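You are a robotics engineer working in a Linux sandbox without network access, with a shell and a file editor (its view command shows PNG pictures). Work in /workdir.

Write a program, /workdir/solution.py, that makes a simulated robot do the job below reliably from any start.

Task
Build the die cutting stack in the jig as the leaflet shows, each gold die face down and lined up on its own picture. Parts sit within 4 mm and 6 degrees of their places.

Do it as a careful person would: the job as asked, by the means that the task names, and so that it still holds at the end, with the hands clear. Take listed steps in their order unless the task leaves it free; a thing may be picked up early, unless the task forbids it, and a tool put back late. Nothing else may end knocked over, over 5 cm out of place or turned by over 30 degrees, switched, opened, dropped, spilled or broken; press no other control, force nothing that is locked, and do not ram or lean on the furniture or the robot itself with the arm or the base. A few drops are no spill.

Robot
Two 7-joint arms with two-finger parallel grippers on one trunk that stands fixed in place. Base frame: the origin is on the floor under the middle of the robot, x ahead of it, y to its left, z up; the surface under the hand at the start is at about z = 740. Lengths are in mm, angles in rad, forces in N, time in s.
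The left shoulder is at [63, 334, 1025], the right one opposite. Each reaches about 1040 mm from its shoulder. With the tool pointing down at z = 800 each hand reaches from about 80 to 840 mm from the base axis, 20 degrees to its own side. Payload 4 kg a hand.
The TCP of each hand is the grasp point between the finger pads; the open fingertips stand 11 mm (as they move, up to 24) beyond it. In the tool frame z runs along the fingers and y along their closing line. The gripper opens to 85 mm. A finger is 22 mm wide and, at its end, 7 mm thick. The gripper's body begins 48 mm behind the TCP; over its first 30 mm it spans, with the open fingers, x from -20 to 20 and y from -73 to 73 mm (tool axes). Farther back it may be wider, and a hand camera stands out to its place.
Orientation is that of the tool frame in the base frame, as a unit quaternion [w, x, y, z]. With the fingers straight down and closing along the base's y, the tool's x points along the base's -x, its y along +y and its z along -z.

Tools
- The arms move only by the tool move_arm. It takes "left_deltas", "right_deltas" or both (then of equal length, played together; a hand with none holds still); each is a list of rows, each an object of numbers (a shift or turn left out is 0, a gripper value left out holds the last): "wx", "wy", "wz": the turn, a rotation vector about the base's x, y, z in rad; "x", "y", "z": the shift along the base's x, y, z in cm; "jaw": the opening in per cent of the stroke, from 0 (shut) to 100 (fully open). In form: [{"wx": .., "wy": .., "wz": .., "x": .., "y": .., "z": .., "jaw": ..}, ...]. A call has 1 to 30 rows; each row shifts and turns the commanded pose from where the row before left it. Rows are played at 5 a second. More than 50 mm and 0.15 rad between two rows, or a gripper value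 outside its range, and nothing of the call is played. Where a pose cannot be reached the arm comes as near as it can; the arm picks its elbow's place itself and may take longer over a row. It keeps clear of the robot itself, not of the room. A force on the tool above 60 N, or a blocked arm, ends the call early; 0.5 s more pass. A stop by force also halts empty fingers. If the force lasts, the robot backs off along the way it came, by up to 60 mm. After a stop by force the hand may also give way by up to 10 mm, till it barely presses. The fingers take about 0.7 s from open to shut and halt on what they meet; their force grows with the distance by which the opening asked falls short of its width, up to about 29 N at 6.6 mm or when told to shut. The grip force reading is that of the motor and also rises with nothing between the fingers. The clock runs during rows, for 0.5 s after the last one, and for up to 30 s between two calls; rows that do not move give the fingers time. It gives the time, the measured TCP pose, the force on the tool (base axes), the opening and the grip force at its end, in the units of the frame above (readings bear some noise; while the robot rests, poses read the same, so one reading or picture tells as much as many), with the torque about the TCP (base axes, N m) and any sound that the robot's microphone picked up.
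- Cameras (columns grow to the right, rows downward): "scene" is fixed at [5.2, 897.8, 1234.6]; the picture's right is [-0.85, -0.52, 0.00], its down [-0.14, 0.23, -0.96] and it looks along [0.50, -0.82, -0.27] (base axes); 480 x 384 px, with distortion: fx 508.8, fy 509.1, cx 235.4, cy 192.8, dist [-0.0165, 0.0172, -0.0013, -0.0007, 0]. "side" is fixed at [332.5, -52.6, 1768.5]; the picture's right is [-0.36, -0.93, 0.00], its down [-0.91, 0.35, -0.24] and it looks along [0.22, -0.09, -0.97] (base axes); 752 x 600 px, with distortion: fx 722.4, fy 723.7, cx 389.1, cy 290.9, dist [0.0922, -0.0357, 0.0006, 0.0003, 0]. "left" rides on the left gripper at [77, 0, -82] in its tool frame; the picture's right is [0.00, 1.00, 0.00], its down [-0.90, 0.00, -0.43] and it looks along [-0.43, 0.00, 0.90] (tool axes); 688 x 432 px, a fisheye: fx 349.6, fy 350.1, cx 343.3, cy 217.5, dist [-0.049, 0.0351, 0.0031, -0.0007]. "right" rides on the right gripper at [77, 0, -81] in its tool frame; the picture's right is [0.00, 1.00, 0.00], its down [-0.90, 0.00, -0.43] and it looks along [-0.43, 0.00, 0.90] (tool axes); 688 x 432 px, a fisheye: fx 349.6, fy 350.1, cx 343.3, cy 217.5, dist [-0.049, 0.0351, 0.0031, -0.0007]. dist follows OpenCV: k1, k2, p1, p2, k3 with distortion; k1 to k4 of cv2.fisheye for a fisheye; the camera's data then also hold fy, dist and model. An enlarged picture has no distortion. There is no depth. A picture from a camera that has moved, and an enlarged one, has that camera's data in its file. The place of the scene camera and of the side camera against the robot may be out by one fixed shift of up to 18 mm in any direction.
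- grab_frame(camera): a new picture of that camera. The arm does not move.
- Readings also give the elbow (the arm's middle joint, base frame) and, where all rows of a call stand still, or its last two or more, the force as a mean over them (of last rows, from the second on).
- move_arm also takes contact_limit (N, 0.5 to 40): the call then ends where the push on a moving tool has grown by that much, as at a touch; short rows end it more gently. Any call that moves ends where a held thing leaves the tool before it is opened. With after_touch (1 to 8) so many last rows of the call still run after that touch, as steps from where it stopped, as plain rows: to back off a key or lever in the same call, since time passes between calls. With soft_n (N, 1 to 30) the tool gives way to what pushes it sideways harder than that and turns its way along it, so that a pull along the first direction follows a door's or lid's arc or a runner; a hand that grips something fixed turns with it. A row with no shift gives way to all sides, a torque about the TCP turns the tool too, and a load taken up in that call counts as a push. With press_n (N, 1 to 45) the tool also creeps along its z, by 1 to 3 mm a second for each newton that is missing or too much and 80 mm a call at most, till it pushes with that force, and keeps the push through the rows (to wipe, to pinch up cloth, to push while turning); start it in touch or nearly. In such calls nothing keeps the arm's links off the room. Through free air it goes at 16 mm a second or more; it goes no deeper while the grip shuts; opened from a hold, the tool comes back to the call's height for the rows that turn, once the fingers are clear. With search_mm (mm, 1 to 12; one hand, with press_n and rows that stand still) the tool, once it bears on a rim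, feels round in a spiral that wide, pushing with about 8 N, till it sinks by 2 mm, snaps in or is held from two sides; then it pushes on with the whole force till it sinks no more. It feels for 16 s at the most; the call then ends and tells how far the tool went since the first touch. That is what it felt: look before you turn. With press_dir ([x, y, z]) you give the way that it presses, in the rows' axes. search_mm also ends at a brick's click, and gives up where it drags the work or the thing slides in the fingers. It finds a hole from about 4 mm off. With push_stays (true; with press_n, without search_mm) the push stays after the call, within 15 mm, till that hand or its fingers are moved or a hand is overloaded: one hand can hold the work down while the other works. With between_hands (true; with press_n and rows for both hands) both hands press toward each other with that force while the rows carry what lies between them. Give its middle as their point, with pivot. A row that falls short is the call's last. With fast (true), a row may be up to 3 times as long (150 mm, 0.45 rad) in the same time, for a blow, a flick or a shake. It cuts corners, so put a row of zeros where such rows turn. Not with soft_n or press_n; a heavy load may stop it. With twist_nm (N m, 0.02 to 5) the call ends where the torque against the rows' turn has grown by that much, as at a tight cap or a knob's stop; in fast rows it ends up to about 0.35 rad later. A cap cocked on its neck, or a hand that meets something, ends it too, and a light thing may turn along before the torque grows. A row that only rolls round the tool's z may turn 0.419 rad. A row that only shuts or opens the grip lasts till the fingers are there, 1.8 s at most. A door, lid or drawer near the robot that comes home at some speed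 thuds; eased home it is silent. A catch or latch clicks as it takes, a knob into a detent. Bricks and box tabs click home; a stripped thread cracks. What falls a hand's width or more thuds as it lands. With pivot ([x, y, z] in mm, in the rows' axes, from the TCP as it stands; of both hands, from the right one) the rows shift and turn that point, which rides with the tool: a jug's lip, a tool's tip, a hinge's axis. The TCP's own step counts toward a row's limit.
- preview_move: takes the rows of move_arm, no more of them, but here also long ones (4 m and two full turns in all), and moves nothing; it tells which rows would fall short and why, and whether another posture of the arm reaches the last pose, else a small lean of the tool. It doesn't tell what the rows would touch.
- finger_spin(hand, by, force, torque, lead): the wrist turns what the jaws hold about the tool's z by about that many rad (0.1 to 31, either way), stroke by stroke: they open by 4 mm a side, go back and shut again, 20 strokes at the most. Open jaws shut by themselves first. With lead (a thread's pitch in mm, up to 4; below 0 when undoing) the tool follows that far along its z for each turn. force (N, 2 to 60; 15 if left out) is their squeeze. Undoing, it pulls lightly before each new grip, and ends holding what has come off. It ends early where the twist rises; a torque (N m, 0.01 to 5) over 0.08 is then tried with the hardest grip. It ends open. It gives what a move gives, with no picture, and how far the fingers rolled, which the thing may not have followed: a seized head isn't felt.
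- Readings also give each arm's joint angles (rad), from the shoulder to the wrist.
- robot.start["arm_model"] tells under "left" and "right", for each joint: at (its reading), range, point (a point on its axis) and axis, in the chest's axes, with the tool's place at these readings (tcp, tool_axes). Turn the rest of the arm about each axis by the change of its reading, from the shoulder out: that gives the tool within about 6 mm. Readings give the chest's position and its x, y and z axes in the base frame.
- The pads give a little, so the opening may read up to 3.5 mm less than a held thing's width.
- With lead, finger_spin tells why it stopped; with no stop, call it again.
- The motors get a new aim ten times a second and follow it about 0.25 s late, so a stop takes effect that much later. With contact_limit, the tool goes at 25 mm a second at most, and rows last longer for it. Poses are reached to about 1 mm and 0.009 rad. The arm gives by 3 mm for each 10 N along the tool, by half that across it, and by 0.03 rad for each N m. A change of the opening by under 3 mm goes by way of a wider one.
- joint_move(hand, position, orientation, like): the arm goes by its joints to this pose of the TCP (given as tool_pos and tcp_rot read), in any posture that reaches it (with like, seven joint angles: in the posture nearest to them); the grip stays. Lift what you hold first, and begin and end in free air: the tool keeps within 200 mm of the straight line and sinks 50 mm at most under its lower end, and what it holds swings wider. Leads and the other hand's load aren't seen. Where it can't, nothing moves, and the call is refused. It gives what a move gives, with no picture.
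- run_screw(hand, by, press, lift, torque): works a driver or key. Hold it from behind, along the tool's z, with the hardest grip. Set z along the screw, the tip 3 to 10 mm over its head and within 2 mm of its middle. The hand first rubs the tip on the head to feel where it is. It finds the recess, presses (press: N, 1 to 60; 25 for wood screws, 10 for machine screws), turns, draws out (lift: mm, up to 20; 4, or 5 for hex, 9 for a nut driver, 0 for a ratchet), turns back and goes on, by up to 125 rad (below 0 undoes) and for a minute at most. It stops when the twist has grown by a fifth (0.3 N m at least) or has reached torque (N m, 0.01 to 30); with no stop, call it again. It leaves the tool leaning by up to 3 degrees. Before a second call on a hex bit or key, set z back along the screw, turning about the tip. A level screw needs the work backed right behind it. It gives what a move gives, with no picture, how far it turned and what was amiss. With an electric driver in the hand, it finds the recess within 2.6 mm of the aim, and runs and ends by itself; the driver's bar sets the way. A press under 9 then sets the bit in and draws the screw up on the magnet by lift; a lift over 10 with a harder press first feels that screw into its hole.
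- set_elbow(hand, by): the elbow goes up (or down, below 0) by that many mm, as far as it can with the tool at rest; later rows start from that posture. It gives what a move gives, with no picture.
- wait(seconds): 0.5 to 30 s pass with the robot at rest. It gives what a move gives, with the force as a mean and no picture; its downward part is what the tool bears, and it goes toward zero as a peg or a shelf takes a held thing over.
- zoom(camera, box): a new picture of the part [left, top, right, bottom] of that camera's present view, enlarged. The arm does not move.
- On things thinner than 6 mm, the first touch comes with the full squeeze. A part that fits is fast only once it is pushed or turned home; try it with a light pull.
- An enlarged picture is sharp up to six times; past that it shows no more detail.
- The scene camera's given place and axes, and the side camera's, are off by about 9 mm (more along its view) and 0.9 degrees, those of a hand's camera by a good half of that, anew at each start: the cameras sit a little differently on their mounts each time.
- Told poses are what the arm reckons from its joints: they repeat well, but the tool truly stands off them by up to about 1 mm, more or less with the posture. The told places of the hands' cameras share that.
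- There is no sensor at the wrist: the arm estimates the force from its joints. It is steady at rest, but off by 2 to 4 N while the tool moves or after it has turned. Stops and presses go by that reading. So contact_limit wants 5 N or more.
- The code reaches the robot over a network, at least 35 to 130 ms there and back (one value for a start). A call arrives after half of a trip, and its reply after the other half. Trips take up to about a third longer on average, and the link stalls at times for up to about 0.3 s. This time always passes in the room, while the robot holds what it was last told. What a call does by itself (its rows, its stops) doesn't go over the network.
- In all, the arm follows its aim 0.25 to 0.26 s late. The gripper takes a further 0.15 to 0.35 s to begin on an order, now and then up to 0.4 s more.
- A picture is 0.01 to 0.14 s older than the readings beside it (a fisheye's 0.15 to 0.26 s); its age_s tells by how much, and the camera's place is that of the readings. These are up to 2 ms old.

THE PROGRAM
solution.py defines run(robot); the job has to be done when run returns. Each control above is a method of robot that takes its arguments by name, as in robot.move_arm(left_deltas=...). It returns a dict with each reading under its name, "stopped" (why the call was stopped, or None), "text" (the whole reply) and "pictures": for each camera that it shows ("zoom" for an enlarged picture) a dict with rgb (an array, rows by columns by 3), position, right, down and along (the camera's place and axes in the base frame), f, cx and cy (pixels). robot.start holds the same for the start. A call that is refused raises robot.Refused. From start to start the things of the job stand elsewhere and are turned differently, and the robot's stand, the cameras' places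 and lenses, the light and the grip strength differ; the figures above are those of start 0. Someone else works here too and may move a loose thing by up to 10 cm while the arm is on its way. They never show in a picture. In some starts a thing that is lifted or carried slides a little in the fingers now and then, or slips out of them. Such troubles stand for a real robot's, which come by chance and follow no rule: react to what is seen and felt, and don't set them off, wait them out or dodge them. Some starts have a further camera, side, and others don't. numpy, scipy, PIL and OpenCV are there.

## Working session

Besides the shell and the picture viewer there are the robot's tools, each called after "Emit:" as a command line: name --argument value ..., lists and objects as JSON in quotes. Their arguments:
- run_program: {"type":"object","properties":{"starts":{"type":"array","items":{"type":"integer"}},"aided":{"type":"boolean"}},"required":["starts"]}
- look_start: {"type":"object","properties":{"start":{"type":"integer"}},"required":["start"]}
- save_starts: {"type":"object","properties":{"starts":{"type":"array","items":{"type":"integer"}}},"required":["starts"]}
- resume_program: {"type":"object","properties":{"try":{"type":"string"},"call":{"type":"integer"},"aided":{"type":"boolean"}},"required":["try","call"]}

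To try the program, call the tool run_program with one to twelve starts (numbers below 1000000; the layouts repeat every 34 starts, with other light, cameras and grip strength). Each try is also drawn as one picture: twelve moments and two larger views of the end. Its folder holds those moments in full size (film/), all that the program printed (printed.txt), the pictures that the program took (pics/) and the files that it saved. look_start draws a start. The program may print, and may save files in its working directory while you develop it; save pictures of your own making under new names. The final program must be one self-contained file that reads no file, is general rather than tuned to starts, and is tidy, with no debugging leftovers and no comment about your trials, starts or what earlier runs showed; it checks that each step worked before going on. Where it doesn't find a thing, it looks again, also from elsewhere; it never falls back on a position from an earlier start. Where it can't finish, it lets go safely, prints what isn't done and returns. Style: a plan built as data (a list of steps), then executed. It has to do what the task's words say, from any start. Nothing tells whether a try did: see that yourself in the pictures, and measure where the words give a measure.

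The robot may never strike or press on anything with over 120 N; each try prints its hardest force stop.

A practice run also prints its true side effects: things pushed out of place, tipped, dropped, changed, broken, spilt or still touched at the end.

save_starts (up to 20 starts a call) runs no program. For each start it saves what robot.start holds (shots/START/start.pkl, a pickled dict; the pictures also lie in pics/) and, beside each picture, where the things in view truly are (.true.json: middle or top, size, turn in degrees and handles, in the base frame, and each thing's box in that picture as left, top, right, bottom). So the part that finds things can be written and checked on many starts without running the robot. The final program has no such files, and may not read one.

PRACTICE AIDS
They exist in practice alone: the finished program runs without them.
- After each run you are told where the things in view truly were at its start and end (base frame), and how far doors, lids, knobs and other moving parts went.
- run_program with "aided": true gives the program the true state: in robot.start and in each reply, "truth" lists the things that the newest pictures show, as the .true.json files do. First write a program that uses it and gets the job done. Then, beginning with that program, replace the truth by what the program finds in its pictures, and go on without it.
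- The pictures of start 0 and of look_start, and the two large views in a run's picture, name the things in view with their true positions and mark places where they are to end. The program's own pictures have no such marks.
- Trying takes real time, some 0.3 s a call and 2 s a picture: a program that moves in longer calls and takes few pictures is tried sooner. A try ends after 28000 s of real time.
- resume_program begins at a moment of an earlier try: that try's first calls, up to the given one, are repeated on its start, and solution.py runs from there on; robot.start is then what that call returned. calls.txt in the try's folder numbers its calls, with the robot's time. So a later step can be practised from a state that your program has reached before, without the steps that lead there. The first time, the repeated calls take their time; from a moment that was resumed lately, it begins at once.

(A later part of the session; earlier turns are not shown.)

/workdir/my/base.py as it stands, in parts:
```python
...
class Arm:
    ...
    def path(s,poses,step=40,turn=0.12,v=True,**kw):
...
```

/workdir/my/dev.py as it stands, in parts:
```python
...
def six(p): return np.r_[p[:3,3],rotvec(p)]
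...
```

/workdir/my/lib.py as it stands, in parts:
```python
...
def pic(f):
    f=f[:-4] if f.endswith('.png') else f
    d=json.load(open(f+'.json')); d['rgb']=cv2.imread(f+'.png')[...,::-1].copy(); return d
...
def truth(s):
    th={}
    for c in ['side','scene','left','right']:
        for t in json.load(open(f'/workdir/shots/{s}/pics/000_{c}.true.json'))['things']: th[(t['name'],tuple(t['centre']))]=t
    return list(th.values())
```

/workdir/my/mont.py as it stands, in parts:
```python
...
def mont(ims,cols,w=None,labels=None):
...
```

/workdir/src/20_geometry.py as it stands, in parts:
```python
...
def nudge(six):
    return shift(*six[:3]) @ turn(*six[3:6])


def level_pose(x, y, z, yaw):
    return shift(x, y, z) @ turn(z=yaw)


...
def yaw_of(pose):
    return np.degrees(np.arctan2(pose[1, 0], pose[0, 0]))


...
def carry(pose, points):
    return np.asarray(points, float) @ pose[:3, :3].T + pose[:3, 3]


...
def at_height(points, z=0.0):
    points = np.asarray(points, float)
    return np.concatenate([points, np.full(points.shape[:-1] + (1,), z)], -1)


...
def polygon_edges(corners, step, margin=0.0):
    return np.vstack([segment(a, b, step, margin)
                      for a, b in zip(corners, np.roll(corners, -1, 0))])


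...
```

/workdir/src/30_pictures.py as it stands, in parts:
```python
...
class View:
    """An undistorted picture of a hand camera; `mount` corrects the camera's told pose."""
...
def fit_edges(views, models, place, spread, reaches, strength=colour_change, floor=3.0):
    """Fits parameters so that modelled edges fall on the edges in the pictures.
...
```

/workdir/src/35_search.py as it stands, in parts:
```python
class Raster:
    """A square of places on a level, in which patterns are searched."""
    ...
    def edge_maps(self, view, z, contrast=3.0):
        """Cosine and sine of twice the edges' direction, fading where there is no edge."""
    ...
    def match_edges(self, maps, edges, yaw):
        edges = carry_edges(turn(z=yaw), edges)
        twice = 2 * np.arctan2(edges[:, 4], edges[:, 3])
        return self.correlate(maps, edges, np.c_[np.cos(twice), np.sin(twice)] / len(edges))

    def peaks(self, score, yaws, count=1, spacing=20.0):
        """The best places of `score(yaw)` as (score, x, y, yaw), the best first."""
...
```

```bash
cd /workdir && cat src/00_head.py src/10_parts.py src/12_robot.py src/20_geometry.py src/30_pictures.py src/35_search.py
```

```text
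"""Builds the die cutting stack in the jig: plate, topper sheet, nine dies, shim, plate.

The left hand takes the flat parts from the rack and lays them down like a closing lid; the
right hand sets the dies and watches the left one's work. Everything is found with the two hand
cameras, which are first calibrated on the jig. Lengths are in mm and angles in degrees; a pose
is a 4 x 4 matrix in the base frame.
"""
from collections import namedtuple
from itertools import product

import cv2
import numpy as np
from numpy.linalg import inv, norm
from scipy.spatial.transform import Rotation

# ---------------------------------------------------------------- the things

TABLE_Z = 740.0
WORK_CENTRE = (620.0, -80.0)

# The jig's frame: origin in the middle of the pocket's floor, x away from the red arrow, z up.
JIG_BASE, LEDGE_HEIGHT, WALL_HEIGHT, POST_HEIGHT, LEAD_IN = 8.0, 42.0, 12.0, 18.0, 4.0
POST_INNER = np.array([93.4, 56.4])
POCKET = np.array([115.4, 78.4])
POST_OUTER = np.array([123.4, 86.4])
ARROW = np.array([(-122.9, 0.0), (-97.7, 19.7), (-97.7, -19.7)])

# ---------------------------------------------------------------- the robot

SHOULDER = (63.0, 334.0, 1025.0)
WRIST_LENGTH = 309.5
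EASY_STRETCH = 700.0
STROKE = 85.0
TIP_SHUT, FINGER_LINK = 24.5, 57.15
CAMERA_PITCH = 25.5
HOME_POSTURE = (0.0, 0.3, 0.0, 1.5, 0.0, 1.3, 1.57)


# ---------------------------------------------------------------- geometry

def shift(x=0.0, y=0.0, z=0.0):
    pose = np.eye(4)
    pose[:3, 3] = x, y, z
    return pose


def turn(x=0.0, y=0.0, z=0.0):
    """The pose that turns by a rotation vector given in degrees."""
    pose = np.eye(4)
    pose[:3, :3] = cv2.Rodrigues(np.radians([float(x), float(y), float(z)]))[0]
    return pose


def nudge(six):
    return shift(*six[:3]) @ turn(*six[3:6])


def level_pose(x, y, z, yaw):
    return shift(x, y, z) @ turn(z=yaw)


def rotvec(pose):
    return Rotation.from_matrix(pose[:3, :3]).as_rotvec(degrees=True)


def yaw_of(pose):
    return np.degrees(np.arctan2(pose[1, 0], pose[0, 0]))


def wrap(degrees, period=360.0):
    return (degrees + period / 2) % period - period / 2


def apart(a, b):
    """Distance in mm and angle in degrees between two poses."""
    return norm(a[:3, 3] - b[:3, 3]), norm(rotvec(inv(a) @ b))


def carry(pose, points):
    return np.asarray(points, float) @ pose[:3, :3].T + pose[:3, 3]


def unit(vectors):
    return vectors / np.maximum(norm(vectors, axis=-1, keepdims=True), 1e-9)


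def at_height(points, z=0.0):
    points = np.asarray(points, float)
    return np.concatenate([points, np.full(points.shape[:-1] + (1,), z)], -1)


def segment(a, b, step, margin=0.0):
    """Edge samples along a line: rows of a point and the edge's direction."""
    a, b = np.asarray(a, float), np.asarray(b, float)
    length, way = norm(b - a), unit(b - a)
    along = np.linspace(margin, length - margin, max(2, int((length - 2 * margin) / step) + 1))
    return np.c_[a + along[:, None] * way, np.tile(way, (len(along), 1))]


def polygon_edges(corners, step, margin=0.0):
    return np.vstack([segment(a, b, step, margin)
                      for a, b in zip(corners, np.roll(corners, -1, 0))])


def carry_edges(pose, edges):
    return np.c_[carry(pose, edges[:, :3]), edges[:, 3:] @ pose[:3, :3].T]


# ---------------------------------------------------------------- pictures

def sample(image, pixels):
    """The image at fractional pixel places; zero outside of it."""
    pixels = np.nan_to_num(np.clip(pixels, -1e4, 1e4)).astype(np.float32)
    flat = pixels.reshape(len(pixels), -1, 2)
    values = cv2.remap(image, flat[..., 0], flat[..., 1], cv2.INTER_LINEAR)
    return values.reshape(pixels.shape[:-1] + image.shape[2:])


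class View:
    """An undistorted picture of a hand camera; `mount` corrects the camera's told pose."""

    def __init__(self, picture, mount):
        self.rgb = np.asarray(picture["rgb"], np.float32)
        self.smooth = cv2.GaussianBlur(self.rgb, (0, 0), 0.8)
        self.focal = picture["f"]
        self.centre = np.array([picture["cx"], picture["cy"]])
        self.told = shift(*picture["position"])
        axes = np.array([picture["right"], picture["down"], picture["along"]]).T
        self.told[:3, :3] = Rotation.from_matrix(axes).as_matrix()
        self.pose = self.told @ mount
        self.clear = np.zeros(self.rgb.shape[:2], np.float32)
        self.clear[3:-3, 3:-3] = 1

    def project(self, points):
        local = (np.asarray(points, float) - self.pose[:3, 3]) @ self.pose[:3, :3]
        return local[..., :2] / np.maximum(local[..., 2:], 1.0) * self.focal + self.centre

    def pixels_per_mm(self, points):
        depth = (np.asarray(points, float) - self.pose[:3, 3]) @ self.pose[:3, 2]
        return self.focal / np.maximum(depth, 1.0)

    def on_level(self, pixels, z):
        rays = at_height((np.asarray(pixels, float) - self.centre) / self.focal, 1.0)
        rays = rays @ self.pose[:3, :3].T
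        return self.pose[:3, 3] + rays * (z - self.pose[2, 3]) / rays[..., 2:]

    def project_edges(self, edges):
        """Pixel places of edge samples and the normals of the edges there."""
        pixels = self.project(edges[:, :3])
        way = unit(self.project(edges[:, :3] + 0.1 * edges[:, 3:]) - pixels)
        return pixels, np.c_[-way[:, 1], way[:, 0]]

    def cover(self, solids):
        """The mask of what convex solids, each given by its corners, cover."""
        mask = np.zeros(self.clear.shape, np.uint8)
        for corners in solids:
            pixels = np.clip(self.project(corners), -2e4, 2e4)
            hull = cv2.convexHull(np.round(pixels * 8).astype(np.int32))
            cv2.fillConvexPoly(mask, hull, 1, shift=3)
        return mask.astype(np.float32)

    def hide(self, solids):
        self.clear = self.clear * (1 - self.cover(solids))

    def sees(self, points):
        return sample(self.clear, self.project(points)) > 0.99


def silhouette(view, edges, solids):
    """Picks the edge samples on the outline of the solids; tells which normals point out."""
    mask = view.cover(solids)
    pixels, normals = view.project_edges(edges)
    ahead = sample(mask, pixels + 1.6 * normals)
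    behind = sample(mask, pixels - 1.6 * normals)
    return np.where(abs(behind - ahead) > 0.9, np.sign(behind - ahead), 0)


def colour_change(slope):
    return norm(slope, axis=-1)


def seek_edges(view, edges, reach, strength, floor):
    """Finds the picture's strongest edge within `reach` mm across each sample."""
    pixels, normals = view.project_edges(edges)
    span = int(np.clip(reach * np.median(view.pixels_per_mm(edges[:, :3])), 2, 60)) + 2
    steps = np.arange(-span, span + 1.0)
    line = pixels[:, None] + steps[:, None] * normals[:, None]
    side = np.c_[normals[:, 1], -normals[:, 0]][:, None]
    profile = sum(sample(view.smooth, line + k * side) for k in (-1.5, 0, 1.5)) / 3
    power = strength((profile[:, 2:] - profile[:, :-2]) / 2)
    before, middle, after = power[:, :-2], power[:, 1:-1], power[:, 2:]
    peaks = (middle >= before) & (middle > after) & (middle > floor)
    peaks &= sample(view.clear, line[:, 2:-2]) > 0.99
    nearness = 1 - 0.5 * (steps[2:-2] / span) ** 2
    pick = np.arange(len(edges)), np.argmax(peaks * middle * nearness, 1)
    bend = np.minimum(before[pick] - 2 * middle[pick] + after[pick], -1e-6)
    offset = steps[2:-2][pick[1]] + (before[pick] - after[pick]) / (2 * bend)
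    return peaks[pick], pixels + offset[:, None] * normals, normals


Fit = namedtuple("Fit", "values share shares")


def fit_edges(views, models, place, spread, reaches, strength=colour_change, floor=3.0):
    """Fits parameters so that modelled edges fall on the edges in the pictures.

    `models` holds the edge samples for each view and `place(values, k)` gives their pose for
    view k. The values start at zero and are expected to stay within about `spread`. The result
    tells which share of the visible samples found an edge within the last of the `reaches`.
    """
    spread = np.asarray(spread, float)
    values = np.zeros(len(spread))

    def misses(trial, matches):
        parts = []
        for k, (points, found, normals, scale) in enumerate(matches):
            points = carry(place(trial, k), points)
            parts.append(((views[k].project(points) - found) * normals).sum(1) / scale)
        return parts

    for reach in reaches:
        matches, visible = [], []
        for k, (view, model) in enumerate(zip(views, models)):
            edges = carry_edges(place(values, k), model)
            seen = view.sees(edges[:, :3])
            good, found, normals = seek_edges(view, edges, reach, strength, floor)
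            good &= seen
            matches.append((model[good, :3], found[good], normals[good],
                            view.pixels_per_mm(edges[good, :3])))
            visible.append(seen.sum())
        for _ in range(5):
            miss = np.concatenate(misses(values, matches))
            slopes = np.stack([(np.concatenate(misses(values + step, matches)) - miss) / 1e-3
                               for step in 1e-3 * np.eye(len(values))], 1)
            weighted = slopes.T / ((reach / 4) ** 2 + miss ** 2) / 10
            values = values - np.linalg.solve(weighted @ slopes + np.diag(spread ** -2),
                                              weighted @ miss + values / spread ** 2)
    hits = np.array([(abs(part) < reaches[-1]).sum() for part in misses(values, matches)])
    counts = np.maximum(visible, [len(model) / 3 for model in models])
    return Fit(values, hits.sum() / counts.sum(), hits / counts)


class Raster:
    """A square of places on a level, in which patterns are searched."""

    def __init__(self, centre, half, step):
        ticks = np.arange(-half, half + step / 2, step)
        self.places = np.stack(np.meshgrid(centre[0] + ticks, centre[1] + ticks), -1)
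        self.step = step

    def picture(self, view, z):
        """The level z as seen from straight above, and where it is visible."""
        points = at_height(self.places, z)
        pixels = view.project(points)
        blur = max(0.8, 0.4 * self.step * np.median(view.pixels_per_mm(points)))
        return (sample(cv2.GaussianBlur(view.rgb, (0, 0), blur), pixels),
                sample(view.clear, pixels) > 0.99)

    def edge_maps(self, view, z, contrast=3.0):
        """Cosine and sine of twice the edges' direction, fading where there is no edge."""
        image, seen = self.picture(view, z)
        across, down = (cv2.Sobel(image, -1, *order, scale=1 / 8) for order in ((1, 0), (0, 1)))
        maps = np.stack([(down ** 2 - across ** 2).sum(-1), -2 * (across * down).sum(-1),
                         (down ** 2 + across ** 2).sum(-1)], -1)
        maps *= cv2.erode(seen.astype(np.uint8), np.ones((5, 5)))[..., None]
        maps = cv2.GaussianBlur(maps, (0, 0), 0.7)
        return maps[..., :2] / (maps[..., 2:] + contrast ** 2)

    def correlate(self, maps, points, weights):
        """For every place, the weighted sum of the maps at the points around it."""
        cells = np.round(np.asarray(points)[:, :2] / self.step).astype(int)
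        half, size = abs(cells).max(), len(self.places)
        total = np.zeros((size, size), np.float32)
        for layer, column in zip(np.moveaxis(maps, -1, 0), np.transpose(weights)):
            padded = np.pad(layer, half)
            for (x, y), weight in zip(cells + half, column):
                total += np.float32(weight) * padded[y:y + size, x:x + size]
        return total

    def match_edges(self, maps, edges, yaw):
        edges = carry_edges(turn(z=yaw), edges)
        twice = 2 * np.arctan2(edges[:, 4], edges[:, 3])
        return self.correlate(maps, edges, np.c_[np.cos(twice), np.sin(twice)] / len(edges))

    def peaks(self, score, yaws, count=1, spacing=20.0):
        """The best places of `score(yaw)` as (score, x, y, yaw), the best first."""
        best = np.full(self.places.shape[:2], -np.inf)
        best_yaw = np.zeros(best.shape)
        for yaw in yaws:
            scores = score(yaw)
            best_yaw[scores > best] = yaw
            best = np.maximum(best, scores)
        found = []
        for _ in range(count):
            cell = np.unravel_index(np.argmax(best), best.shape)
            found.append((best[cell], *self.places[cell], best_yaw[cell]))
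            best[norm(self.places - self.places[cell], axis=-1) < spacing] = -np.inf
        return found
```

```bash
cd /workdir && cat src/40_jig.py src/50_hand.py my/dev.py my/lib.py my/mk.sh my/e_cal.py
```

```text
# ---------------------------------------------------------------- seeing the jig

def prism(profile, axis, start, end):
    """Corners and edge samples of a profile of (across, z) drawn out along x (0) or y (1)."""
    faces = [np.insert(np.array(profile, float), axis, at, 1) for at in (start, end)]
    edges = [polygon_edges(face, 3.0, 1.5) for face in faces]
    edges += [segment(a, b, 3.0, 1.5) for a, b in zip(*faces)]
    return np.vstack(faces), np.vstack(edges)


def jig_solids():
    """The corner posts and the arrow as convex solids, with samples of their edges."""
    def wall(axis):
        return [(POCKET[axis], 0), (POCKET[axis], WALL_HEIGHT),
                (POCKET[axis] + LEAD_IN, POST_HEIGHT), (POST_OUTER[axis], POST_HEIGHT),
                (POST_OUTER[axis], 0)]

    foot = [(POST_INNER[1], -LEDGE_HEIGHT), (POST_INNER[1], 0),
            (POST_OUTER[1], 0), (POST_OUTER[1], -LEDGE_HEIGHT)]
    post = [prism(foot, 0, POST_INNER[0], POST_OUTER[0]),
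            prism(wall(1), 0, POST_INNER[0], POST_OUTER[0]),
            prism(wall(0), 1, POST_INNER[1], POCKET[1])]
    arrow = at_height(ARROW, -LEDGE_HEIGHT)
    solids, edges = [arrow], [polygon_edges(arrow, 2.0, 2.0)]
    for (corners, samples), x, y in product(post, (1, -1), (1, -1)):
        solids.append(corners * [x, y, 1])
        edges.append(samples * [x, y, 1, x, y, 1])
    return solids, np.vstack(edges)


def spot_jig(view):
    """The jig's rough pose from its four teal posts and its red arrow, or None."""
    raster = Raster(WORK_CENTRE, 480, 3.0)
    z = TABLE_Z + JIG_BASE + LEDGE_HEIGHT

    def tint(height, first, second, full):
        image = raster.picture(view, height)[0]
        excess = (image[..., first].min(-1) - image[..., second].max(-1)) / (image.max(-1) + 20)
        return cv2.blur(np.clip(excess / full, 0, 1), (3, 3))

    maps = np.stack([tint(z, [1, 2], [0], 0.15), tint(z - LEDGE_HEIGHT, [0], [1, 2], 0.4)], -1)
    x, y = (POST_INNER + POST_OUTER) / 2
    pattern = np.array([(x * i, y * j, 0.2 if i * j else -0.12, 0)
                        for i, j in product((-1, 0, 1), repeat=2)] + [(*ARROW.mean(0), 0, 0.2)])
    points = at_height(pattern[:, :2])
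    (score, x, y, yaw), = raster.peaks(
        lambda a: raster.correlate(maps, carry(turn(z=a), points), pattern[:, 2:]),
        np.arange(-180, 180, 3))
    return level_pose(x, y, z, yaw) if score > 0.65 else None


def fit_jig(views, jig, mount, reaches, mount_spread):
    """Refines the jig's pose and the camera's mount together; also tells how well they fit."""
    solids, edges = jig_solids()
    for reach in reaches:
        models = []
        for view in views:
            view.pose = view.told @ mount
            side = silhouette(view, carry_edges(jig, edges), [carry(jig, s) for s in solids])
            models.append(np.c_[edges[:, :3], edges[:, 3:] * side[:, None]][side != 0])

        def place(values, k):
            camera = views[k].pose
            return camera @ inv(nudge(values[6:])) @ inv(camera) @ jig @ nudge(values)

        fit = fit_edges(views, models, place, [20, 20, 5, 0.1, 0.1, 5, *mount_spread], [reach],
                        lambda slope: slope[..., 0] + slope[..., 1])
        jig, mount = jig @ nudge(fit.values), mount @ nudge(fit.values[6:])
    return jig, mount, fit.shares.min()


# ---------------------------------------------------------------- the hands

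class Trouble(Exception):
    """A step did not go as planned."""


class Stopped(Trouble):
    """The robot ended a move early."""


def tip_reach(gap):
    """How far the fingertips stand beyond the TCP at this opening."""
    return TIP_SHUT - FINGER_LINK + np.sqrt(FINGER_LINK ** 2 - (gap / 2 - 5.0) ** 2)


def tool_boxes(gap):
    """The hand and wrist as boxes (low corner, high corner) in the tool frame."""
    tip, inner = tip_reach(gap), gap / 2
    boxes = [((-38, -45, -145), (38, 45, -66)), ((-20, -73, -95), (20, 73, -48)),
             ((-46, -46, -355), (46, 46, -140)), ((30, -25, -125), (112, 25, -70))]
    for half, outer, back, front in ((11, 8, tip - 38, tip), (8, 16, tip - 38, tip - 6),
                                     (20, 22, tip - 46, tip - 37), (20, 38, tip - 60, tip - 45),
                                     (20, 50, -50, tip - 59)):
        outer = min(inner + outer, 73)
        boxes += [((-half, inner, back), (half, outer, front)),
                  ((-half, -outer, back), (half, -inner, front))]
    return np.array(boxes, float)


def box_corners(low, high):
    return np.array(list(product(*zip(low, high))), float)


def pointing_down(x, y, z, yaw):
    return level_pose(x, y, z, yaw) @ turn(y=180)


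class Hand:
    """One arm with its gripper and its camera."""

    def __init__(self, robot, side):
        self.robot, self.side = robot, side
        self.sign = 1 if side == "left" else -1
        self.shoulder = np.array(SHOULDER) * [1, self.sign, 1]
        self.note(robot.start)
        self.aim = self.pose
        self.lens = (robot.start["pictures"].get(side)
                     or robot.grab_frame(camera=side)["pictures"][side])
        self.camera = inv(self.pose) @ View(self.lens, np.eye(4)).pose
        self.mount = np.eye(4)
        self.jig = None

    def note(self, reply):
        w, x, y, z = reply[self.side + "_tcp_rot"]
        self.pose = shift(*reply[self.side + "_tool_pos"])
        self.pose[:3, :3] = Rotation.from_quat([x, y, z, w]).as_matrix()
        self.gap = reply[self.side + "_finger_gap"]
        self.force = np.array(reply[self.side + "_contact_force"])
        self.joints = np.array(reply[self.side + "_joint angles"])

    def rows(self, poses, step, swing):
        """Rows from the present aim through the poses, `step` mm and `swing` degrees at most."""
        rows, last = [], self.aim
        for pose in poses:
            way, spin = pose[:3, 3] - last[:3, 3], rotvec(pose @ inv(last))
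            count = max(1, int(np.ceil(max(norm(way) / step, norm(spin) / swing))))
            numbers = np.r_[way / 10, np.radians(spin)] / count
            rows += [dict(zip(("x", "y", "z", "wx", "wy", "wz"), numbers.tolist()))
                     for _ in range(count)]
            last = pose
        return rows

    def play(self, rows, goal, **options):
        for first in range(0, len(rows), 30):
            reply = self.robot.move_arm(**{self.side + "_deltas": rows[first:first + 30]},
                                        **options)
            self.note(reply)
            if reply["stopped"]:
                self.aim = self.pose
                raise Stopped(f"the {self.side} hand stopped: {reply['stopped']}")
        self.aim = goal
        distance, angle = apart(self.pose, goal)
        if distance > 4 or angle > 2.5:
            self.aim = self.pose
            raise Trouble(f"the {self.side} hand fell short by {distance:.0f} mm, {angle:.0f} deg")

    def move(self, *poses, step=30.0, swing=6.0, jaw=None, **options):
        """Goes through the poses; the fingers go evenly to the opening `jaw` on the way."""
        rows = self.rows(poses, step, swing)
        if jaw is not None:
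            for row, gap in zip(rows, np.linspace(self.gap, jaw, len(rows) + 1)[1:]):
                row["jaw"] = float(np.clip(100 * gap / STROKE, 0, 100))
        self.play(rows + [{"x": 0.0}] * 2, poses[-1], **options)

    def settle(self, goal, tolerance=0.4):
        """Takes out what is left between the measured pose and the goal."""
        for _ in range(3):
            distance, angle = apart(self.pose, goal)
            if distance < tolerance and angle < 0.2:
                return
            aim = turn(*0.8 * rotvec(goal @ inv(self.pose))) @ self.aim
            aim[:3, 3] = self.aim[:3, 3] + 0.8 * (goal[:3, 3] - self.pose[:3, 3])
            self.move(aim)

    def set_jaw(self, gap, step=STROKE):
        count = int(np.ceil(abs(gap - self.gap) / step + 1e-6))
        gaps = np.linspace(self.gap, gap, count + 1)[1:]
        rows = [{"jaw": float(np.clip(100 * g / STROKE, 0, 100))} for g in gaps]
        self.play(rows + [{"x": 0.0}] * 2, self.aim)

    def swing_to(self, pose, posture):
        """Goes to the pose by the joints, in the posture nearest to the given one."""
        x, y, z, w = Rotation.from_matrix(pose[:3, :3]).as_quat().tolist()
        self.note(self.robot.joint_move(hand=self.side, position=pose[:3, 3].tolist(),
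                                        orientation=[w, x, y, z], like=list(posture)))
        self.aim = self.pose

    def can_follow(self, *poses):
        reply = self.robot.preview_move(**{self.side + "_deltas": self.rows(poses, 1e3, 1e3)})
        return "would fall short" not in reply["text"]

    def stretch(self, pose):
        """How far the wrist is from the shoulder at this pose of the tool."""
        return norm(carry(pose, (0, 0, -WRIST_LENGTH)) - self.shoulder)

    def viewpoint(self, target, distance, yaw, slant, offset=0.0):
        """A tool pose within reach that shows the target `offset` degrees below the picture's
        middle, along a line `slant` degrees off the vertical."""
        bearing = unit(np.array(target[:2]) - self.shoulder[:2])
        for lean in range(0, 60, 2):
            pose = (shift(*target) @ turn(bearing[1] * lean, -bearing[0] * lean) @ turn(z=yaw)
                    @ turn(y=-slant) @ shift(z=distance) @ turn(y=180 + CAMERA_PITCH + offset)
                    @ shift(*-self.camera[:3, 3]))
            if self.stretch(pose) < EASY_STRETCH:
                break
        return pose

    def solids(self, margin=3.0):
        return [carry(self.pose, box_corners(low - margin, high + margin))
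                for low, high in tool_boxes(self.gap)]

    def look(self, target, radius):
        """An enlarged picture of what lies within `radius` mm of the target."""
        local = carry(inv(self.pose @ self.camera @ self.mount), target)
        local[2] = max(local[2], 20.0)
        ends = (local[:2] + radius * np.array([(-1, -0.1), (1, 0.1)])) / local[2]
        angle = np.arctan(norm(ends, axis=1, keepdims=True))
        bent = angle * (1 + sum(k * angle ** (2 * n + 2) for n, k in enumerate(self.lens["dist"])))
        pixels = unit(ends) * bent * self.lens["f"] + [self.lens["cx"], self.lens["cy"]]
        size = np.array(self.lens["rgb"].shape[1::-1])
        low = np.clip(pixels.min(0), 0, size - 12)
        high = np.clip(pixels.max(0), low + 12, size)
        reply = self.robot.zoom(camera=self.side, box=[int(v) for v in (*low, *high)])
        view = View(reply["pictures"]["zoom"], self.mount)
        solids = self.solids(1.0 if self.jig is not None else 5.0)
        view.hide([solids[1]] + solids[4:])
        return view

import pickle,time
np.set_printoptions(precision=2, suppress=True, linewidth=170)
LOG=open('log.txt','w')
def P(*a):
    print(*a,file=LOG); LOG.flush()
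class Spy:
    def __init__(s,robot):
        s.r=robot; s.start=robot.start; s.Refused=robot.Refused; s.truth=robot.start.get('truth'); s.n=0; s.last=robot.start
    def __getattr__(s,k):
        def f(**kw):
            s.n+=1; r=getattr(s.r,k)(**kw)
            if r.get('truth') and r['pictures']: s.truth=r['truth']
            if 'time_s' in r: s.last=r
            if r.get('stopped'): P('  STOP',s.n,k,r['stopped'])
            for key in r:
                if k not in ('zoom','grab_frame','preview_move') and key not in s.start and key!='truth' and 'joints allow' not in key and 'mean force' not in key: P('  NOTE',s.n,key,'::',r[key] if r[key]!=key else '')
            return r
        return f
    def tr(s,name): return [t for t in s.truth if name in t['name']]
    def show(s,*names):
        for n in names:
            for t in s.tr(n): P('    T',t['name'],t['centre'],t['yaw'],t['tilt'],t['foot_top_z'])
def six(p): return np.r_[p[:3,3],rotvec(p)]
def guard(f):
    def g(robot):
        try: f(robot)
        except Exception:
            import traceback; P(traceback.format_exc()[-400:]); print('EXC')
    return g
import glob,pickle,json,sys
sys.path.insert(0,'/workdir/my')
for _f in sorted(glob.glob('/workdir/src/*.py')): exec(compile(open(_f).read(),_f,'exec'))
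from mont import mont
np.set_printoptions(precision=2, suppress=True, linewidth=170)
def pic(f):
    f=f[:-4] if f.endswith('.png') else f
    d=json.load(open(f+'.json')); d['rgb']=cv2.imread(f+'.png')[...,::-1].copy(); return d
def draw(v,pts=(),col=(255,0,0),im=None,r=1):
    im=np.ascontiguousarray(np.clip(v.rgb*(0.6+0.4*v.clear[...,None]),0,255).astype(np.uint8)[...,::-1]) if im is None else im
    if len(pts):
        for u in v.project(np.asarray(pts)[:,:3]):
            if abs(u).max()<5000: cv2.circle(im,(int(u[0]*16),int(u[1]*16)),int(r*16),col,-1,cv2.LINE_AA,4)
    return im
def undist(d,f=None,size=None):
    K=np.array([[d['f'],0,d['cx']],[0,d['fy'],d['cy']],[0,0,1.]]); h,w=d['rgb'].shape[:2]; f=f or d['f']; w,h=size or (w,h)
    N=np.array([[f,0,w/2],[0,f,h/2],[0,0,1.]])
    m=(cv2.fisheye.initUndistortRectifyMap if d['model']=='fisheye' else cv2.initUndistortRectifyMap)(K,np.array(d['dist'],float),np.eye(3),N,(w,h),cv2.CV_32FC1)
    return dict(d,rgb=cv2.remap(d['rgb'],*m,cv2.INTER_LINEAR),f=f,cx=w/2,cy=h/2)
def truth(s):
    th={}
    for c in ['side','scene','left','right']:
        for t in json.load(open(f'/workdir/shots/{s}/pics/000_{c}.true.json'))['things']: th[(t['name'],tuple(t['centre']))]=t
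    return list(th.values())
#!/bin/bash
cd /workdir; cat src/*.py my/dev.py "$@" > solution.py; echo "run=guard(run)" >> solution.py
def cal(robot):
    L,R=Hand(robot,'left'),Hand(robot,'right')
    for h in (L,R):
        h.move(shift(z=max(0,1100-h.pose[2,3]))@h.pose)
        h.swing_to(pointing_down(420,380*h.sign,1100,90*h.sign),HOME_POSTURE)
    R.move(R.viewpoint((640,-100,780),430,-60,20,-8))
    jig=spot_jig(R.look((640,-100,780),400)); P('spot',six(jig))
    for h in (R,L):
        V=[]
        for d,yaw,sl in ((400,30,25),(290,20,15),(300,90,5),(310,160,5)):
            h.move(h.viewpoint(jig[:3,3],d,yaw*h.sign,sl,-10)); V.append(h.look(jig[:3,3],175)); P(six(h.pose),h.joints)
        jig,h.mount,sh=fit_jig(V,jig,h.mount,[12,8,5,3,2,1,1],[6,6,6,.7,.7,.7]); h.jig=jig
        P(h.side,six(jig),six(h.mount),sh,robot.n)
        h.move(pointing_down(420,380*h.sign,1100,90*h.sign))
    return L,R
```

```bash
cd /workdir && cat my/e2.py; echo ------; cat my/e4.py; echo -----; cat my/sheet.py; cat my/mont.py
```

```text
def grip_pose(W,depth,lean,s=0):
    # tool z along -y of the part, camera (tool x) toward +x, wrist leaning toward -x
    return shift(s,W/2-depth,0)@turn(z=lean)@turn(x=90)@shift(z=-TIP_SHUT)
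def lay(robot,L,R,t,size,level,th,lean,depth,name,walls=True):
    Ln,W,T=size
    part=level_pose(*t['centre'][:2],750+W/2,t['yaw']+90)@turn(x=90)
    G=grip_pose(W,depth,lean); g=part@shift(z=-2)@G
    L.move(shift(z=80)@g,jaw=25); L.move(g,step=15); L.set_jaw(0); P('grip',L.gap,L.force,L.joints,robot.n)
    L.move(shift(z=45)@g,step=8); up=175 if level==0 else 80; L.move(shift(z=up)@g)
    def hinge(a,dy=0,dz=0): return L.jig@shift(0,-W/2+dy,level+dz)@turn(x=a)@shift(0,W/2,T/2)
    dy=max(0,T*np.sin(np.radians(th))-0.5) if walls else 0
    L.move(hinge(90,60,up-38)@G,hinge(th,dy+3,30)@G,step=20,swing=4); P('hover',L.gap,L.force,L.joints,robot.n)
    c=carry(L.jig,[0,0,30]); R.look(c,140); robot.show(name); P('   exp',(L.pose@inv(G))[:3,3])
    L.move(hinge(th,dy,1)@G,step=3); L.settle(hinge(th,dy,1)@G); P('down',L.force); R.look(c,140); robot.show(name); P('   exp',(L.pose@inv(G))[:3,3])
    L.set_jaw(14,3); 
    g0=hinge(th,dy,0)@G
    corner=np.array([-11.,0,0]); corner=min(([-11.,0,0],[11.,0,0]),key=lambda k:carry(G,k)[1]); 
    sgn=-np.sign(g0[2,1])
    def tip(gap): return np.array([corner[0],sgn*gap/2,tip_reach(gap)])
    def put(point,gap): return shift(*(point-carry(g0,tip(gap))))@g0
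    e0=carry(hinge(th,dy),[0,W/2,-T/2]); c0=carry(g0,tip(T))
    d=W/2-carry(G,tip(T))[1]; gap=(d*np.sin(np.radians(th))+T+4)/np.cos(np.radians(th))
    L.set_jaw(gap,4); R.look(c,140); robot.show(name)
    low=level+7.5*np.cos(np.radians(th))+1.5; path=[]
    for a in np.arange(th-10,0,-1.):
        p=c0+carry(hinge(a,dy*a/th),[0,W/2,-T/2])-e0
        if carry(inv(L.jig),p)[2]<low: break
        path.append(p)
    L.move(*[put(p,gap) for p in path[::-3][::-1]],step=10); R.look(c,140); robot.show(name)
    q=carry(inv(L.jig),path[-1]); P('tip',q,L.force,gap)
    s=np.sin(np.radians(th))*7.5
    L.move(*[put(carry(L.jig,k),gap) for k in ([q[0],max(q[1],78.5-s),low],[q[0],79,level+1.5],[q[0],83,level+1.5])],step=1); P('off',L.force,robot.n)
    L.move(L.aim@shift(z=-100),shift(z=100)@L.aim@shift(z=-100)); R.look(c,140); robot.show(name)
def run(robot):
    robot=Spy(robot); L,R=Hand(robot,'left'),Hand(robot,'right')
    R.jig=nudge([630.61,-60.55,788.61,-0.12,0.06,0.49]);R.mount=nudge([3.,-1.64,-3.36,-0.39,0.2,-0.09])
    L.jig=nudge([633.06,-59.32,789.49,-0.13,0.04,-0.03]);L.mount=nudge([-3.87,1.92,-0.52,0.01,-0.05,0.1])
    robot.grab_frame(camera='side')
    pl=sorted(robot.tr('green'),key=lambda t:t['centre'][1]); sh=robot.tr('sheet')[0]; sm=robot.tr('shim')[0]
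    R.move(R.viewpoint(carry(L.jig,[0,0,30]),330,10,40,-5))
    lay(robot,L,R,pl[0],(229,155,3),0,60,20,16,'green')
    lay(robot,L,R,sh,(152,152,.3),3,50,20,10,'sheet',False)
    R.move(R.viewpoint(L.jig[:3,3],220,-60,10,-10)); R.look(L.jig[:3,3],110); R.move(R.viewpoint(carry(L.jig,[0,0,30]),330,10,40,-5))
    lay(robot,L,R,sm,(229,155,1),3.3,50,20,14,'shim')
    lay(robot,L,R,pl[1],(229,155,3),4.3,50,20,16,'green')
    robot.show('sheet','shim')
------
def run(robot):
    robot=Spy(robot); log=[]
    L,R=Hand(robot,'left'),Hand(robot,'right')
    def shot(tag,h,c,r):
        v=h.look(c,r); log.append(dict(tag=tag,side=h.side,pose=h.pose,gap=h.gap,q=h.joints,pic=dict(rgb=v.rgb.astype(np.uint8),f=v.focal,cx=v.centre[0],cy=v.centre[1],position=v.told[:3,3],right=v.told[:3,0],down=v.told[:3,1],along=v.told[:3,2]))); return v
    try:
      for h in (L,R):
        h.move(shift(z=max(0,1100-h.pose[2,3]))@h.pose)
        h.swing_to(pointing_down(420,380*h.sign,1100,90*h.sign),HOME_POSTURE)
      R.move(R.viewpoint((640,-100,780),430,-60,20,-8))
      jig=spot_jig(shot('over',R,(640,-100,780),400)); P('spot',six(jig))
      for h in (R,L):
        V=[]
        for d,yaw,sl in ((400,30,30),(300,20,10),(310,160,5),(330,90,-25),(300,90,15)):
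            h.move(h.viewpoint(jig[:3,3],d,yaw*h.sign,sl,-10)); V.append(shot('jig',h,jig[:3,3],185))
        jig,h.mount,sh=fit_jig(V,jig,h.mount,[12,8,5,3,2,1,1],[6,6,6,.7,.7,.7]); h.jig=jig
        P(h.side,six(jig),six(h.mount),sh,robot.n)
        shot('fing',h,carry(h.pose,[0,0,5]),62); h.set_jaw(30); shot('fing',h,carry(h.pose,[0,0,10]),35)
        g=jig@shift(-40,0,tip_reach(30))@pointing_down(0,0,0,90*h.sign)
        if h.stretch(shift(z=30)@g)<725:
            h.move(shift(z=30)@g); h.move(shift(z=4)@g); f0=h.force
            for z in (2,1,0,-1,-2,-3):
                h.move(shift(z=z)@g)
                if h.force[2]-f0[2]>3: break
            tz=h.pose[2,3]-tip_reach(h.gap); P('touch',z,tz,h.force-f0); log.append(dict(tag='touch',side=h.side,z=tz))
            h.move(shift(z=30)@g,h.viewpoint(jig[:3,3],330,90*h.sign,5,-10),jaw=85)
        else: h.set_jaw(85)
        if h is R:
            c=carry(jig,[-40,-280,-13]); h.move(h.viewpoint(c,400,-90,5,-12)); shot('board',h,c,280)
            c=np.array(robot.tr('board')[0]['centre'])+[0,0,19]; h.move(h.viewpoint(c,290,-90,10,-12)); shot('board2',h,c,150)
        else:
            c=carry(jig,[-30,270,60])
            for yaw,sl in ((90,30),(90,-5),(30,30)):
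                h.move(h.viewpoint(c,380,yaw,sl,-10)); shot('rack',h,c,300)
        h.move(pointing_down(420,380*h.sign,1100,90*h.sign))
      P(robot.n)
    finally: pickle.dump(log,open('log.pkl','wb'))
-----
from lib import *
O=pickle.load(open('my/outlines.pkl','rb'))
m=nudge([3.,-1.64,-3.36,-0.39,0.2,-0.09])
V=[View(pic(f),m) for f in sorted(glob.glob('runs/013_start6/pics/*zoom.png'))[-5:]]
sq=polygon_edges(at_height([(76,76),(-76,76),(-76,-76),(76,-76)]),3,3)
S=level_pose(631,-68,792.1,-.5)
f=fit_edges(V,[sq]*5,lambda x,k:S@nudge(x),[5,5,3,.2,.2,3],[4,2,1,.5,.5],lambda s:abs(s[...,0]-s[...,1]),1); S=S@nudge(f.values); print(six(S),f.share)
ra=Raster(S[:2,3],80,1.); M=ra.edge_maps(V[0],S[2,3]); im=draw(V[0],carry_edges(S,sq)); lay={}
for n,o in O.items():
    e=polygon_edges(at_height(o['poly']),1.5,.4)
    (sc,x,y,a),=ra.peaks(lambda a:ra.match_edges(M,e,a),np.arange(-180,180,4)); p=level_pose(x,y,S[2,3],a)
    f=fit_edges(V,[e]*5,lambda x,k:p@nudge(x),[5,5,.01,.01,.01,5],[2,2,2,2]); p=p@nudge(f.values); q=inv(S)@p
    print(n,round(sc,2),q[:2,3],round(yaw_of(q),2),carry(q,[*o['hole'],0])[:2]); draw(V[0],carry_edges(p,e),im=im,r=.7,col=(0,0,0))
cv2.imwrite('my/a.png',np.hstack([im,draw(V[1])]))
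import cv2,numpy as np,sys
def mont(ims,cols,w=None,labels=None):
    if w: ims=[cv2.resize(i,(w,int(i.shape[0]*w/i.shape[1])),interpolation=cv2.INTER_AREA) for i in ims]
    ims=[i if i.ndim==3 else cv2.cvtColor(i,cv2.COLOR_GRAY2BGR) for i in ims]
    H=max(i.shape[0] for i in ims);W=max(i.shape[1] for i in ims)
    rows=(len(ims)+cols-1)//cols
    o=np.zeros((rows*H,cols*W,3),np.uint8)
    for k,i in enumerate(ims):
        y,x=k//cols*H,k%cols*W
        o[y:y+i.shape[0],x:x+i.shape[1]]=i
        if labels: cv2.putText(o,str(labels[k]),(x+4,y+18),0,0.6,(0,0,255),2)
    return o
if __name__=='__main__':
    out,cols,w=sys.argv[1],int(sys.argv[2]),int(sys.argv[3])
    fs=sys.argv[4:]
    cv2.imwrite(out,mont([cv2.imread(f) for f in fs],cols,w or None,[f.split('/')[-1][:-4] if 'shots' not in f else f.split('/')[1] for f in fs]))
```

```bash
cd /workdir && echo 'def six(p): return np.r_[p[:3,3],rotvec(p)]' >> my/lib.py && python3 my/sheet.py; for s in 0 4 8 18 24 33; do echo == $s; cat runs/014_start$s/log.txt | cut -c1-200 | tail -22; done
```

```text
[630.85 -67.92 793.53  -0.12   0.04  -0.22] 0.9511661807580176
wild rose 0.86 [48.18 48.73] -90.41 [49.29 48.84]
butterfly 0.85 [47.43  1.33] -112.43 [47.96  1.04]
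tulip 0.83 [ 46.77 -48.13] -75.43 [ 47.53 -47.9 ]
heart 0.89 [-1.05 50.3 ] -101.42 [ 2.73 49.48]
teacup 0.84 [0.79 0.09] -90.5 [1.17 0.11]
bow 0.83 [  0.49 -48.48] -80.51 [  1.93 -48.23]
bluebird 0.84 [-48.7   47.68] -90.02 [-48.96  48.35]
oak leaf 0.81 [-47.65   1.82] -125.58 [-45.78   0.46]
gift tag 0.91 [-45.58 -46.57] -65.79 [-46.67 -47.08]
== 0
spot [ 626. -113.  790.    0.    0.    0.]
right [ 633.25 -109.89  788.52    0.07   -0.04    0.31] [ 1.91 -4.48 -4.62 -0.22 -0.03  0.43] 0.8493506493506493 16
touch 0 790.2995555573114 [ 0.9 -0.4  4.4]
left [ 631.97 -109.84  789.87   -0.02    0.07   -0.08] [-0.09  0.25  7.18  0.62 -0.09 -0.18] 0.8659217877094972 40
touch -2 790.0378343517141 [-1.2  0.7  4.2]
58
== 4
spot [ 731. -206.  790.    0.    0.    0.]
right [ 732.67 -210.79  790.14    0.14   -0.09    0.08] [-1.67  2.13 -0.15  0.24 -0.32 -0.13] 0.8552971576227391 16
touch -1 791.1266952234218 [-1.3 -0.6  4.3]
left [ 733.63 -211.17  789.95   -0.06   -0.04   -0.5 ] [ 1.24  5.44 -0.57  0.84 -0.49  0.44] 0.8539603960396039 41
52
== 8
spot [731. -14. 790.   0.   0.   0.]
right [731.21 -11.79 789.22  -0.08   0.07   0.23] [-4.04  6.44  1.39  0.16  0.4  -0.17] 0.8306451612903226 16
touch -2 789.2728287846661 [-0.6  0.1  3.6]
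left [732.75  -9.84 789.67   0.03  -0.01  -0.51] [ 3.48  2.   -7.68  0.02  0.15  0.56] 0.7775551102204409 42
53
== 18
spot [ 584. -170.  790.    0.    0.   -3.]
right [ 582.79 -162.05  789.31   -0.     -0.03    0.22] [ 0.36  0.59 -5.24  0.54  0.58 -0.1 ] 0.803921568627451 16
touch -1 790.081691868335 [1.4 0.4 3.3]
left [ 582.94 -159.78  790.08   -0.29    0.09    1.07] [-3.78 -2.48  0.46 -0.2   0.31 -1.16] 0.8388888888888889 41
touch 1 790.637834351714 [ 0.3 -1.2  3.5]
56
== 24
spot [ 716. -110.  790.    0.    0.    0.]
right [ 732.04 -110.12  788.8     0.14    0.01   -0.26] [ 4.78  3.38 -3.41  0.05  0.63  0.23] 0.8860103626943006 16
touch 0 789.7085562062992 [ 0.8 -0.3  3. ]
left [ 734.24 -108.95  789.43    0.02   -0.15   -0.37] [-5.51  3.08 -2.5  -0.22  0.05 -0.31] 0.7952755905511811 40
51
== 33
spot [677. -14. 790.   0.   0.   0.]
right [682.26 -10.22 789.6    0.19   0.07  -0.71] [-2.38 -5.69  1.41 -0.07  0.27  0.05] 0.869098712446352 16
touch -1 790.5176027542841 [-0.6 -0.5  4.1]
left [683.46  -8.5  789.59   0.1    0.08  -0.27] [ 0.22 -1.38 -2.58 -0.01  0.01  0.97] 0.8811369509043928 41
touch -1 789.581691868335 [-0.6  0.8  3.9]
58
```

View /workdir/my/a.png

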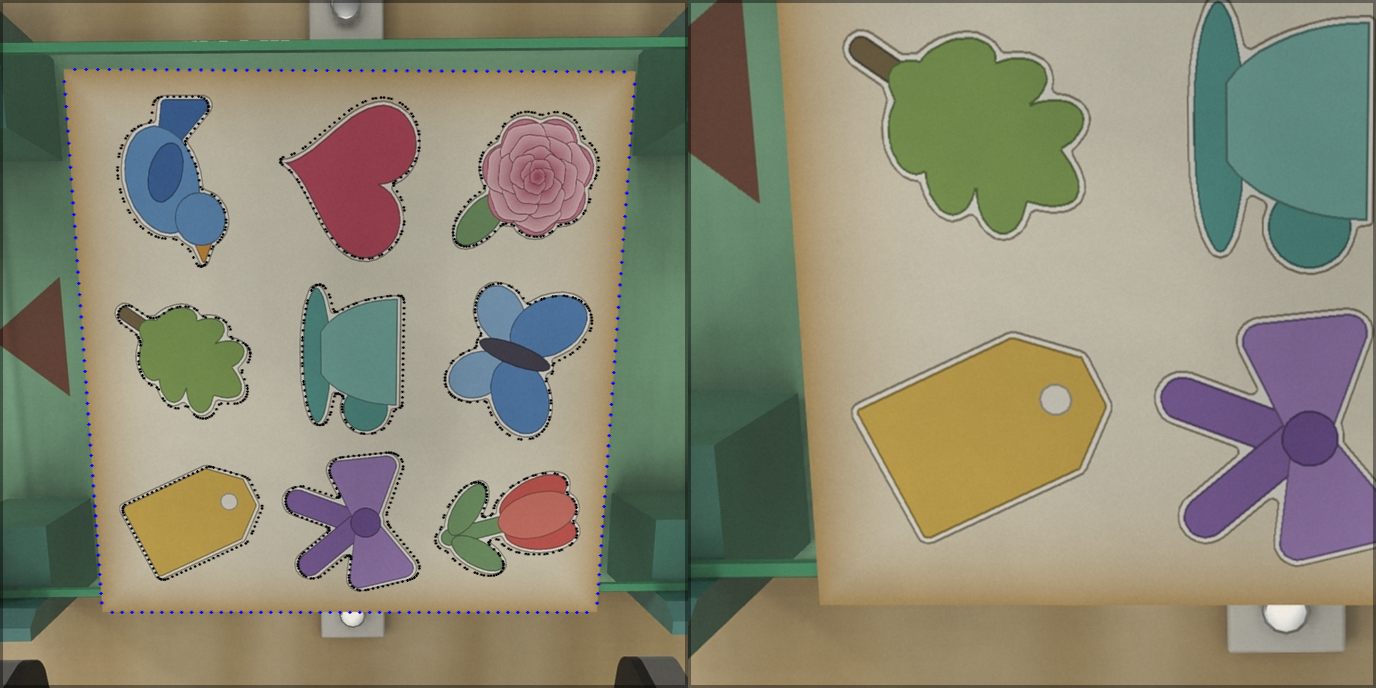

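```bash
cd /workdir && cat > my/sheet2.py <<'E'
from lib import *
O=pickle.load(open('my/outlines.pkl','rb'))
m=nudge([3.,-1.64,-3.36,-0.39,0.2,-0.09])
V=[View(pic(f),m) for f in sorted(glob.glob('runs/013_start6/pics/*zoom.png'))[-5:]]
sq=polygon_edges(at_height([(76,76),(-76,76),(-76,-76),(76,-76)]),3,3)
S=level_pose(631,-68,792.1,-.5)
f=fit_edges(V,[sq]*5,lambda x,k:S@nudge(x),[5,5,3,.2,.2,3],[4,2,1,.5,.5],lambda s:abs(s[...,0]-s[...,1]),1); S=S@nudge(f.values); print(six(S),f.share)
ra=Raster(S[:2,3],80,1.); M=ra.edge_maps(V[0],S[2,3]); lay={}
for n,o in O.items():
  P=np.array(o['poly']); area=cv2.contourArea(P.astype(np.float32),True)
  if area<0: P=P[::-1]
  e0=polygon_edges(at_height(P),1.5,.4); res=[]
  for ins in (1.2,1.5,1.8,2.1):
    e=e0.copy(); e[:,:2]+=ins*np.c_[-e[:,4],e[:,3]]
    keep=np.array([cv2.pointPolygonTest(P.astype(np.float32),(float(x),float(y)),True)>ins-.1 for x,y in e[:,:2]]); e=e[keep]
    (sc,x,y,a),=ra.peaks(lambda a:ra.match_edges(M,e,a),np.arange(-180,180,4)); p=level_pose(x,y,S[2,3],a)
    f=fit_edges(V,[e]*5,lambda x,k:p@nudge(x),[5,5,.01,.01,.01,5],[2,1,.6,.4,.25]); p=p@nudge(f.values); q=inv(S)@p
    res.append((f.share,ins,round(float(sc),2),q[:2,3],round(yaw_of(q),2),carry(q,[*o['hole'],0])[:2]))
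  b=max(res,key=lambda r:r[0]); print(n,area>0,[round(float(r[0]),2) for r in res],*b[1:]); lay[n]=(*b[3],b[4])
pickle.dump(lay,open('my/layout.pkl','wb'))
E
python3 my/sheet2.py; python3 - <<'E'
import sys; sys.path.insert(0,'/workdir/my')
from lib import *
for t in truth(6): print(t['name'],t['centre'],t.get('size'),t['yaw'],t['tilt'],t['foot_top_z'])
O=pickle.load(open('/workdir/my/outlines.pkl','rb'))
ims=[]
for n,o in O.items():
    im=np.full((400,400,3),255,np.uint8)
    for g in range(-20,21,10): cv2.line(im,(200+g*8,0),(200+g*8,400),(220,220,220)); cv2.line(im,(0,200+g*8),(400,200+g*8),(220,220,220))
    cv2.polylines(im,[np.int32(np.array(o['poly'])*[8,-8]+200)],True,(0,0,0),2); cv2.circle(im,tuple(np.int32(np.array(o['hole'])*[8,-8]+200)),8,(0,0,255)); ims.append(im)
cv2.imwrite('/workdir/my/a.png',mont(ims,3,330,list(O)))
E
```

```text
[630.85 -67.92 793.53  -0.12   0.04  -0.22] 0.9511661807580176
wild rose True [0.5, 0.42, 0.4, 0.43] 1.2 0.81 [47.85 48.  ] -90.86 [48.97 48.11]
butterfly True [0.53, 0.38, 0.3, 0.26] 1.2 0.88 [47.13  2.12] -110.29 [47.67  1.85]
tulip True [0.39, 0.27, 0.25, 0.18] 1.2 0.83 [ 47.72 -47.5 ] -75.3 [ 48.48 -47.27]
heart True [0.51, 0.37, 0.29, 0.28] 1.2 0.93 [-1.26 49.62] -102.11 [ 2.5  48.75]
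teacup True [0.62, 0.52, 0.39, 0.3] 1.2 0.8 [0.1  0.34] -90.3 [0.48 0.36]
bow True [0.56, 0.41, 0.31, 0.24] 1.2 0.83 [ -0.63 -48.4 ] -80.11 [  0.8  -48.14]
bluebird True [0.42, 0.31, 0.28, 0.22] 1.2 0.79 [-47.94  47.84] -90.66 [-48.19  48.51]
oak leaf True [0.57, 0.34, 0.34, 0.25] 1.2 0.78 [-48.55   2.66] -125.09 [-46.67   1.32]
gift tag True [0.4, 0.28, 0.35, 0.33] 1.2 0.88 [-46.71 -45.95] -65.21 [-47.8  -46.47]
green cutting plate [649.0, 234.0, 827.0] [155.0, 229.0, 3.0] -63.0 88 [750.0, 905.0]
garden topper sheet [672.0, 189.0, 826.0] [152.0, 152.0, 0.0] -63.0 88 [750.0, 902.0]
wild rose die [541.0, -431.0, 776.0] [34.0, 39.0, 1.0] -74.0 0 [776.0, 777.0]
butterfly die [718.0, -311.0, 776.0] [42.0, 33.0, 1.0] -149.0 0 [776.0, 777.0]
tulip die [552.0, -360.0, 776.0] [30.0, 44.0, 1.0] -74.0 0 [776.0, 777.0]
heart die [616.0, -440.0, 776.0] [42.0, 36.0, 1.0] -126.0 0 [776.0, 777.0]
teacup die [563.0, -289.0, 776.0] [42.0, 29.0, 1.0] -64.0 0 [776.0, 777.0]
bow die [629.0, -371.0, 776.0] [41.0, 36.0, 1.0] -114.0 0 [776.0, 777.0]
bluebird die [697.0, -455.0, 776.0] [44.0, 29.0, 1.0] -79.0 0 [776.0, 777.0]
oak leaf die [639.0, -300.0, 776.0] [30.0, 43.0, 1.0] -94.0 0 [776.0, 777.0]
gift tag die [709.0, -383.0, 776.0] [26.0, 38.0, 1.0] -109.0 0 [776.0, 777.0]
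milky shim [627.0, 278.0, 827.0] [155.0, 229.0, 1.0] -63.0 88 [750.0, 905.0]
green cutting plate [605.0, 323.0, 827.0] [155.0, 229.0, 3.0] -63.0 88 [750.0, 905.0]
plate rack [639.0, 254.0, 759.0] [190.0, 160.0, 38.0] -63.0 0 [740.0, 778.0]
die board [630.0, -371.0, 758.0] [210.0, 225.0, 36.0] -99.0 0 [740.0, 776.0]
```

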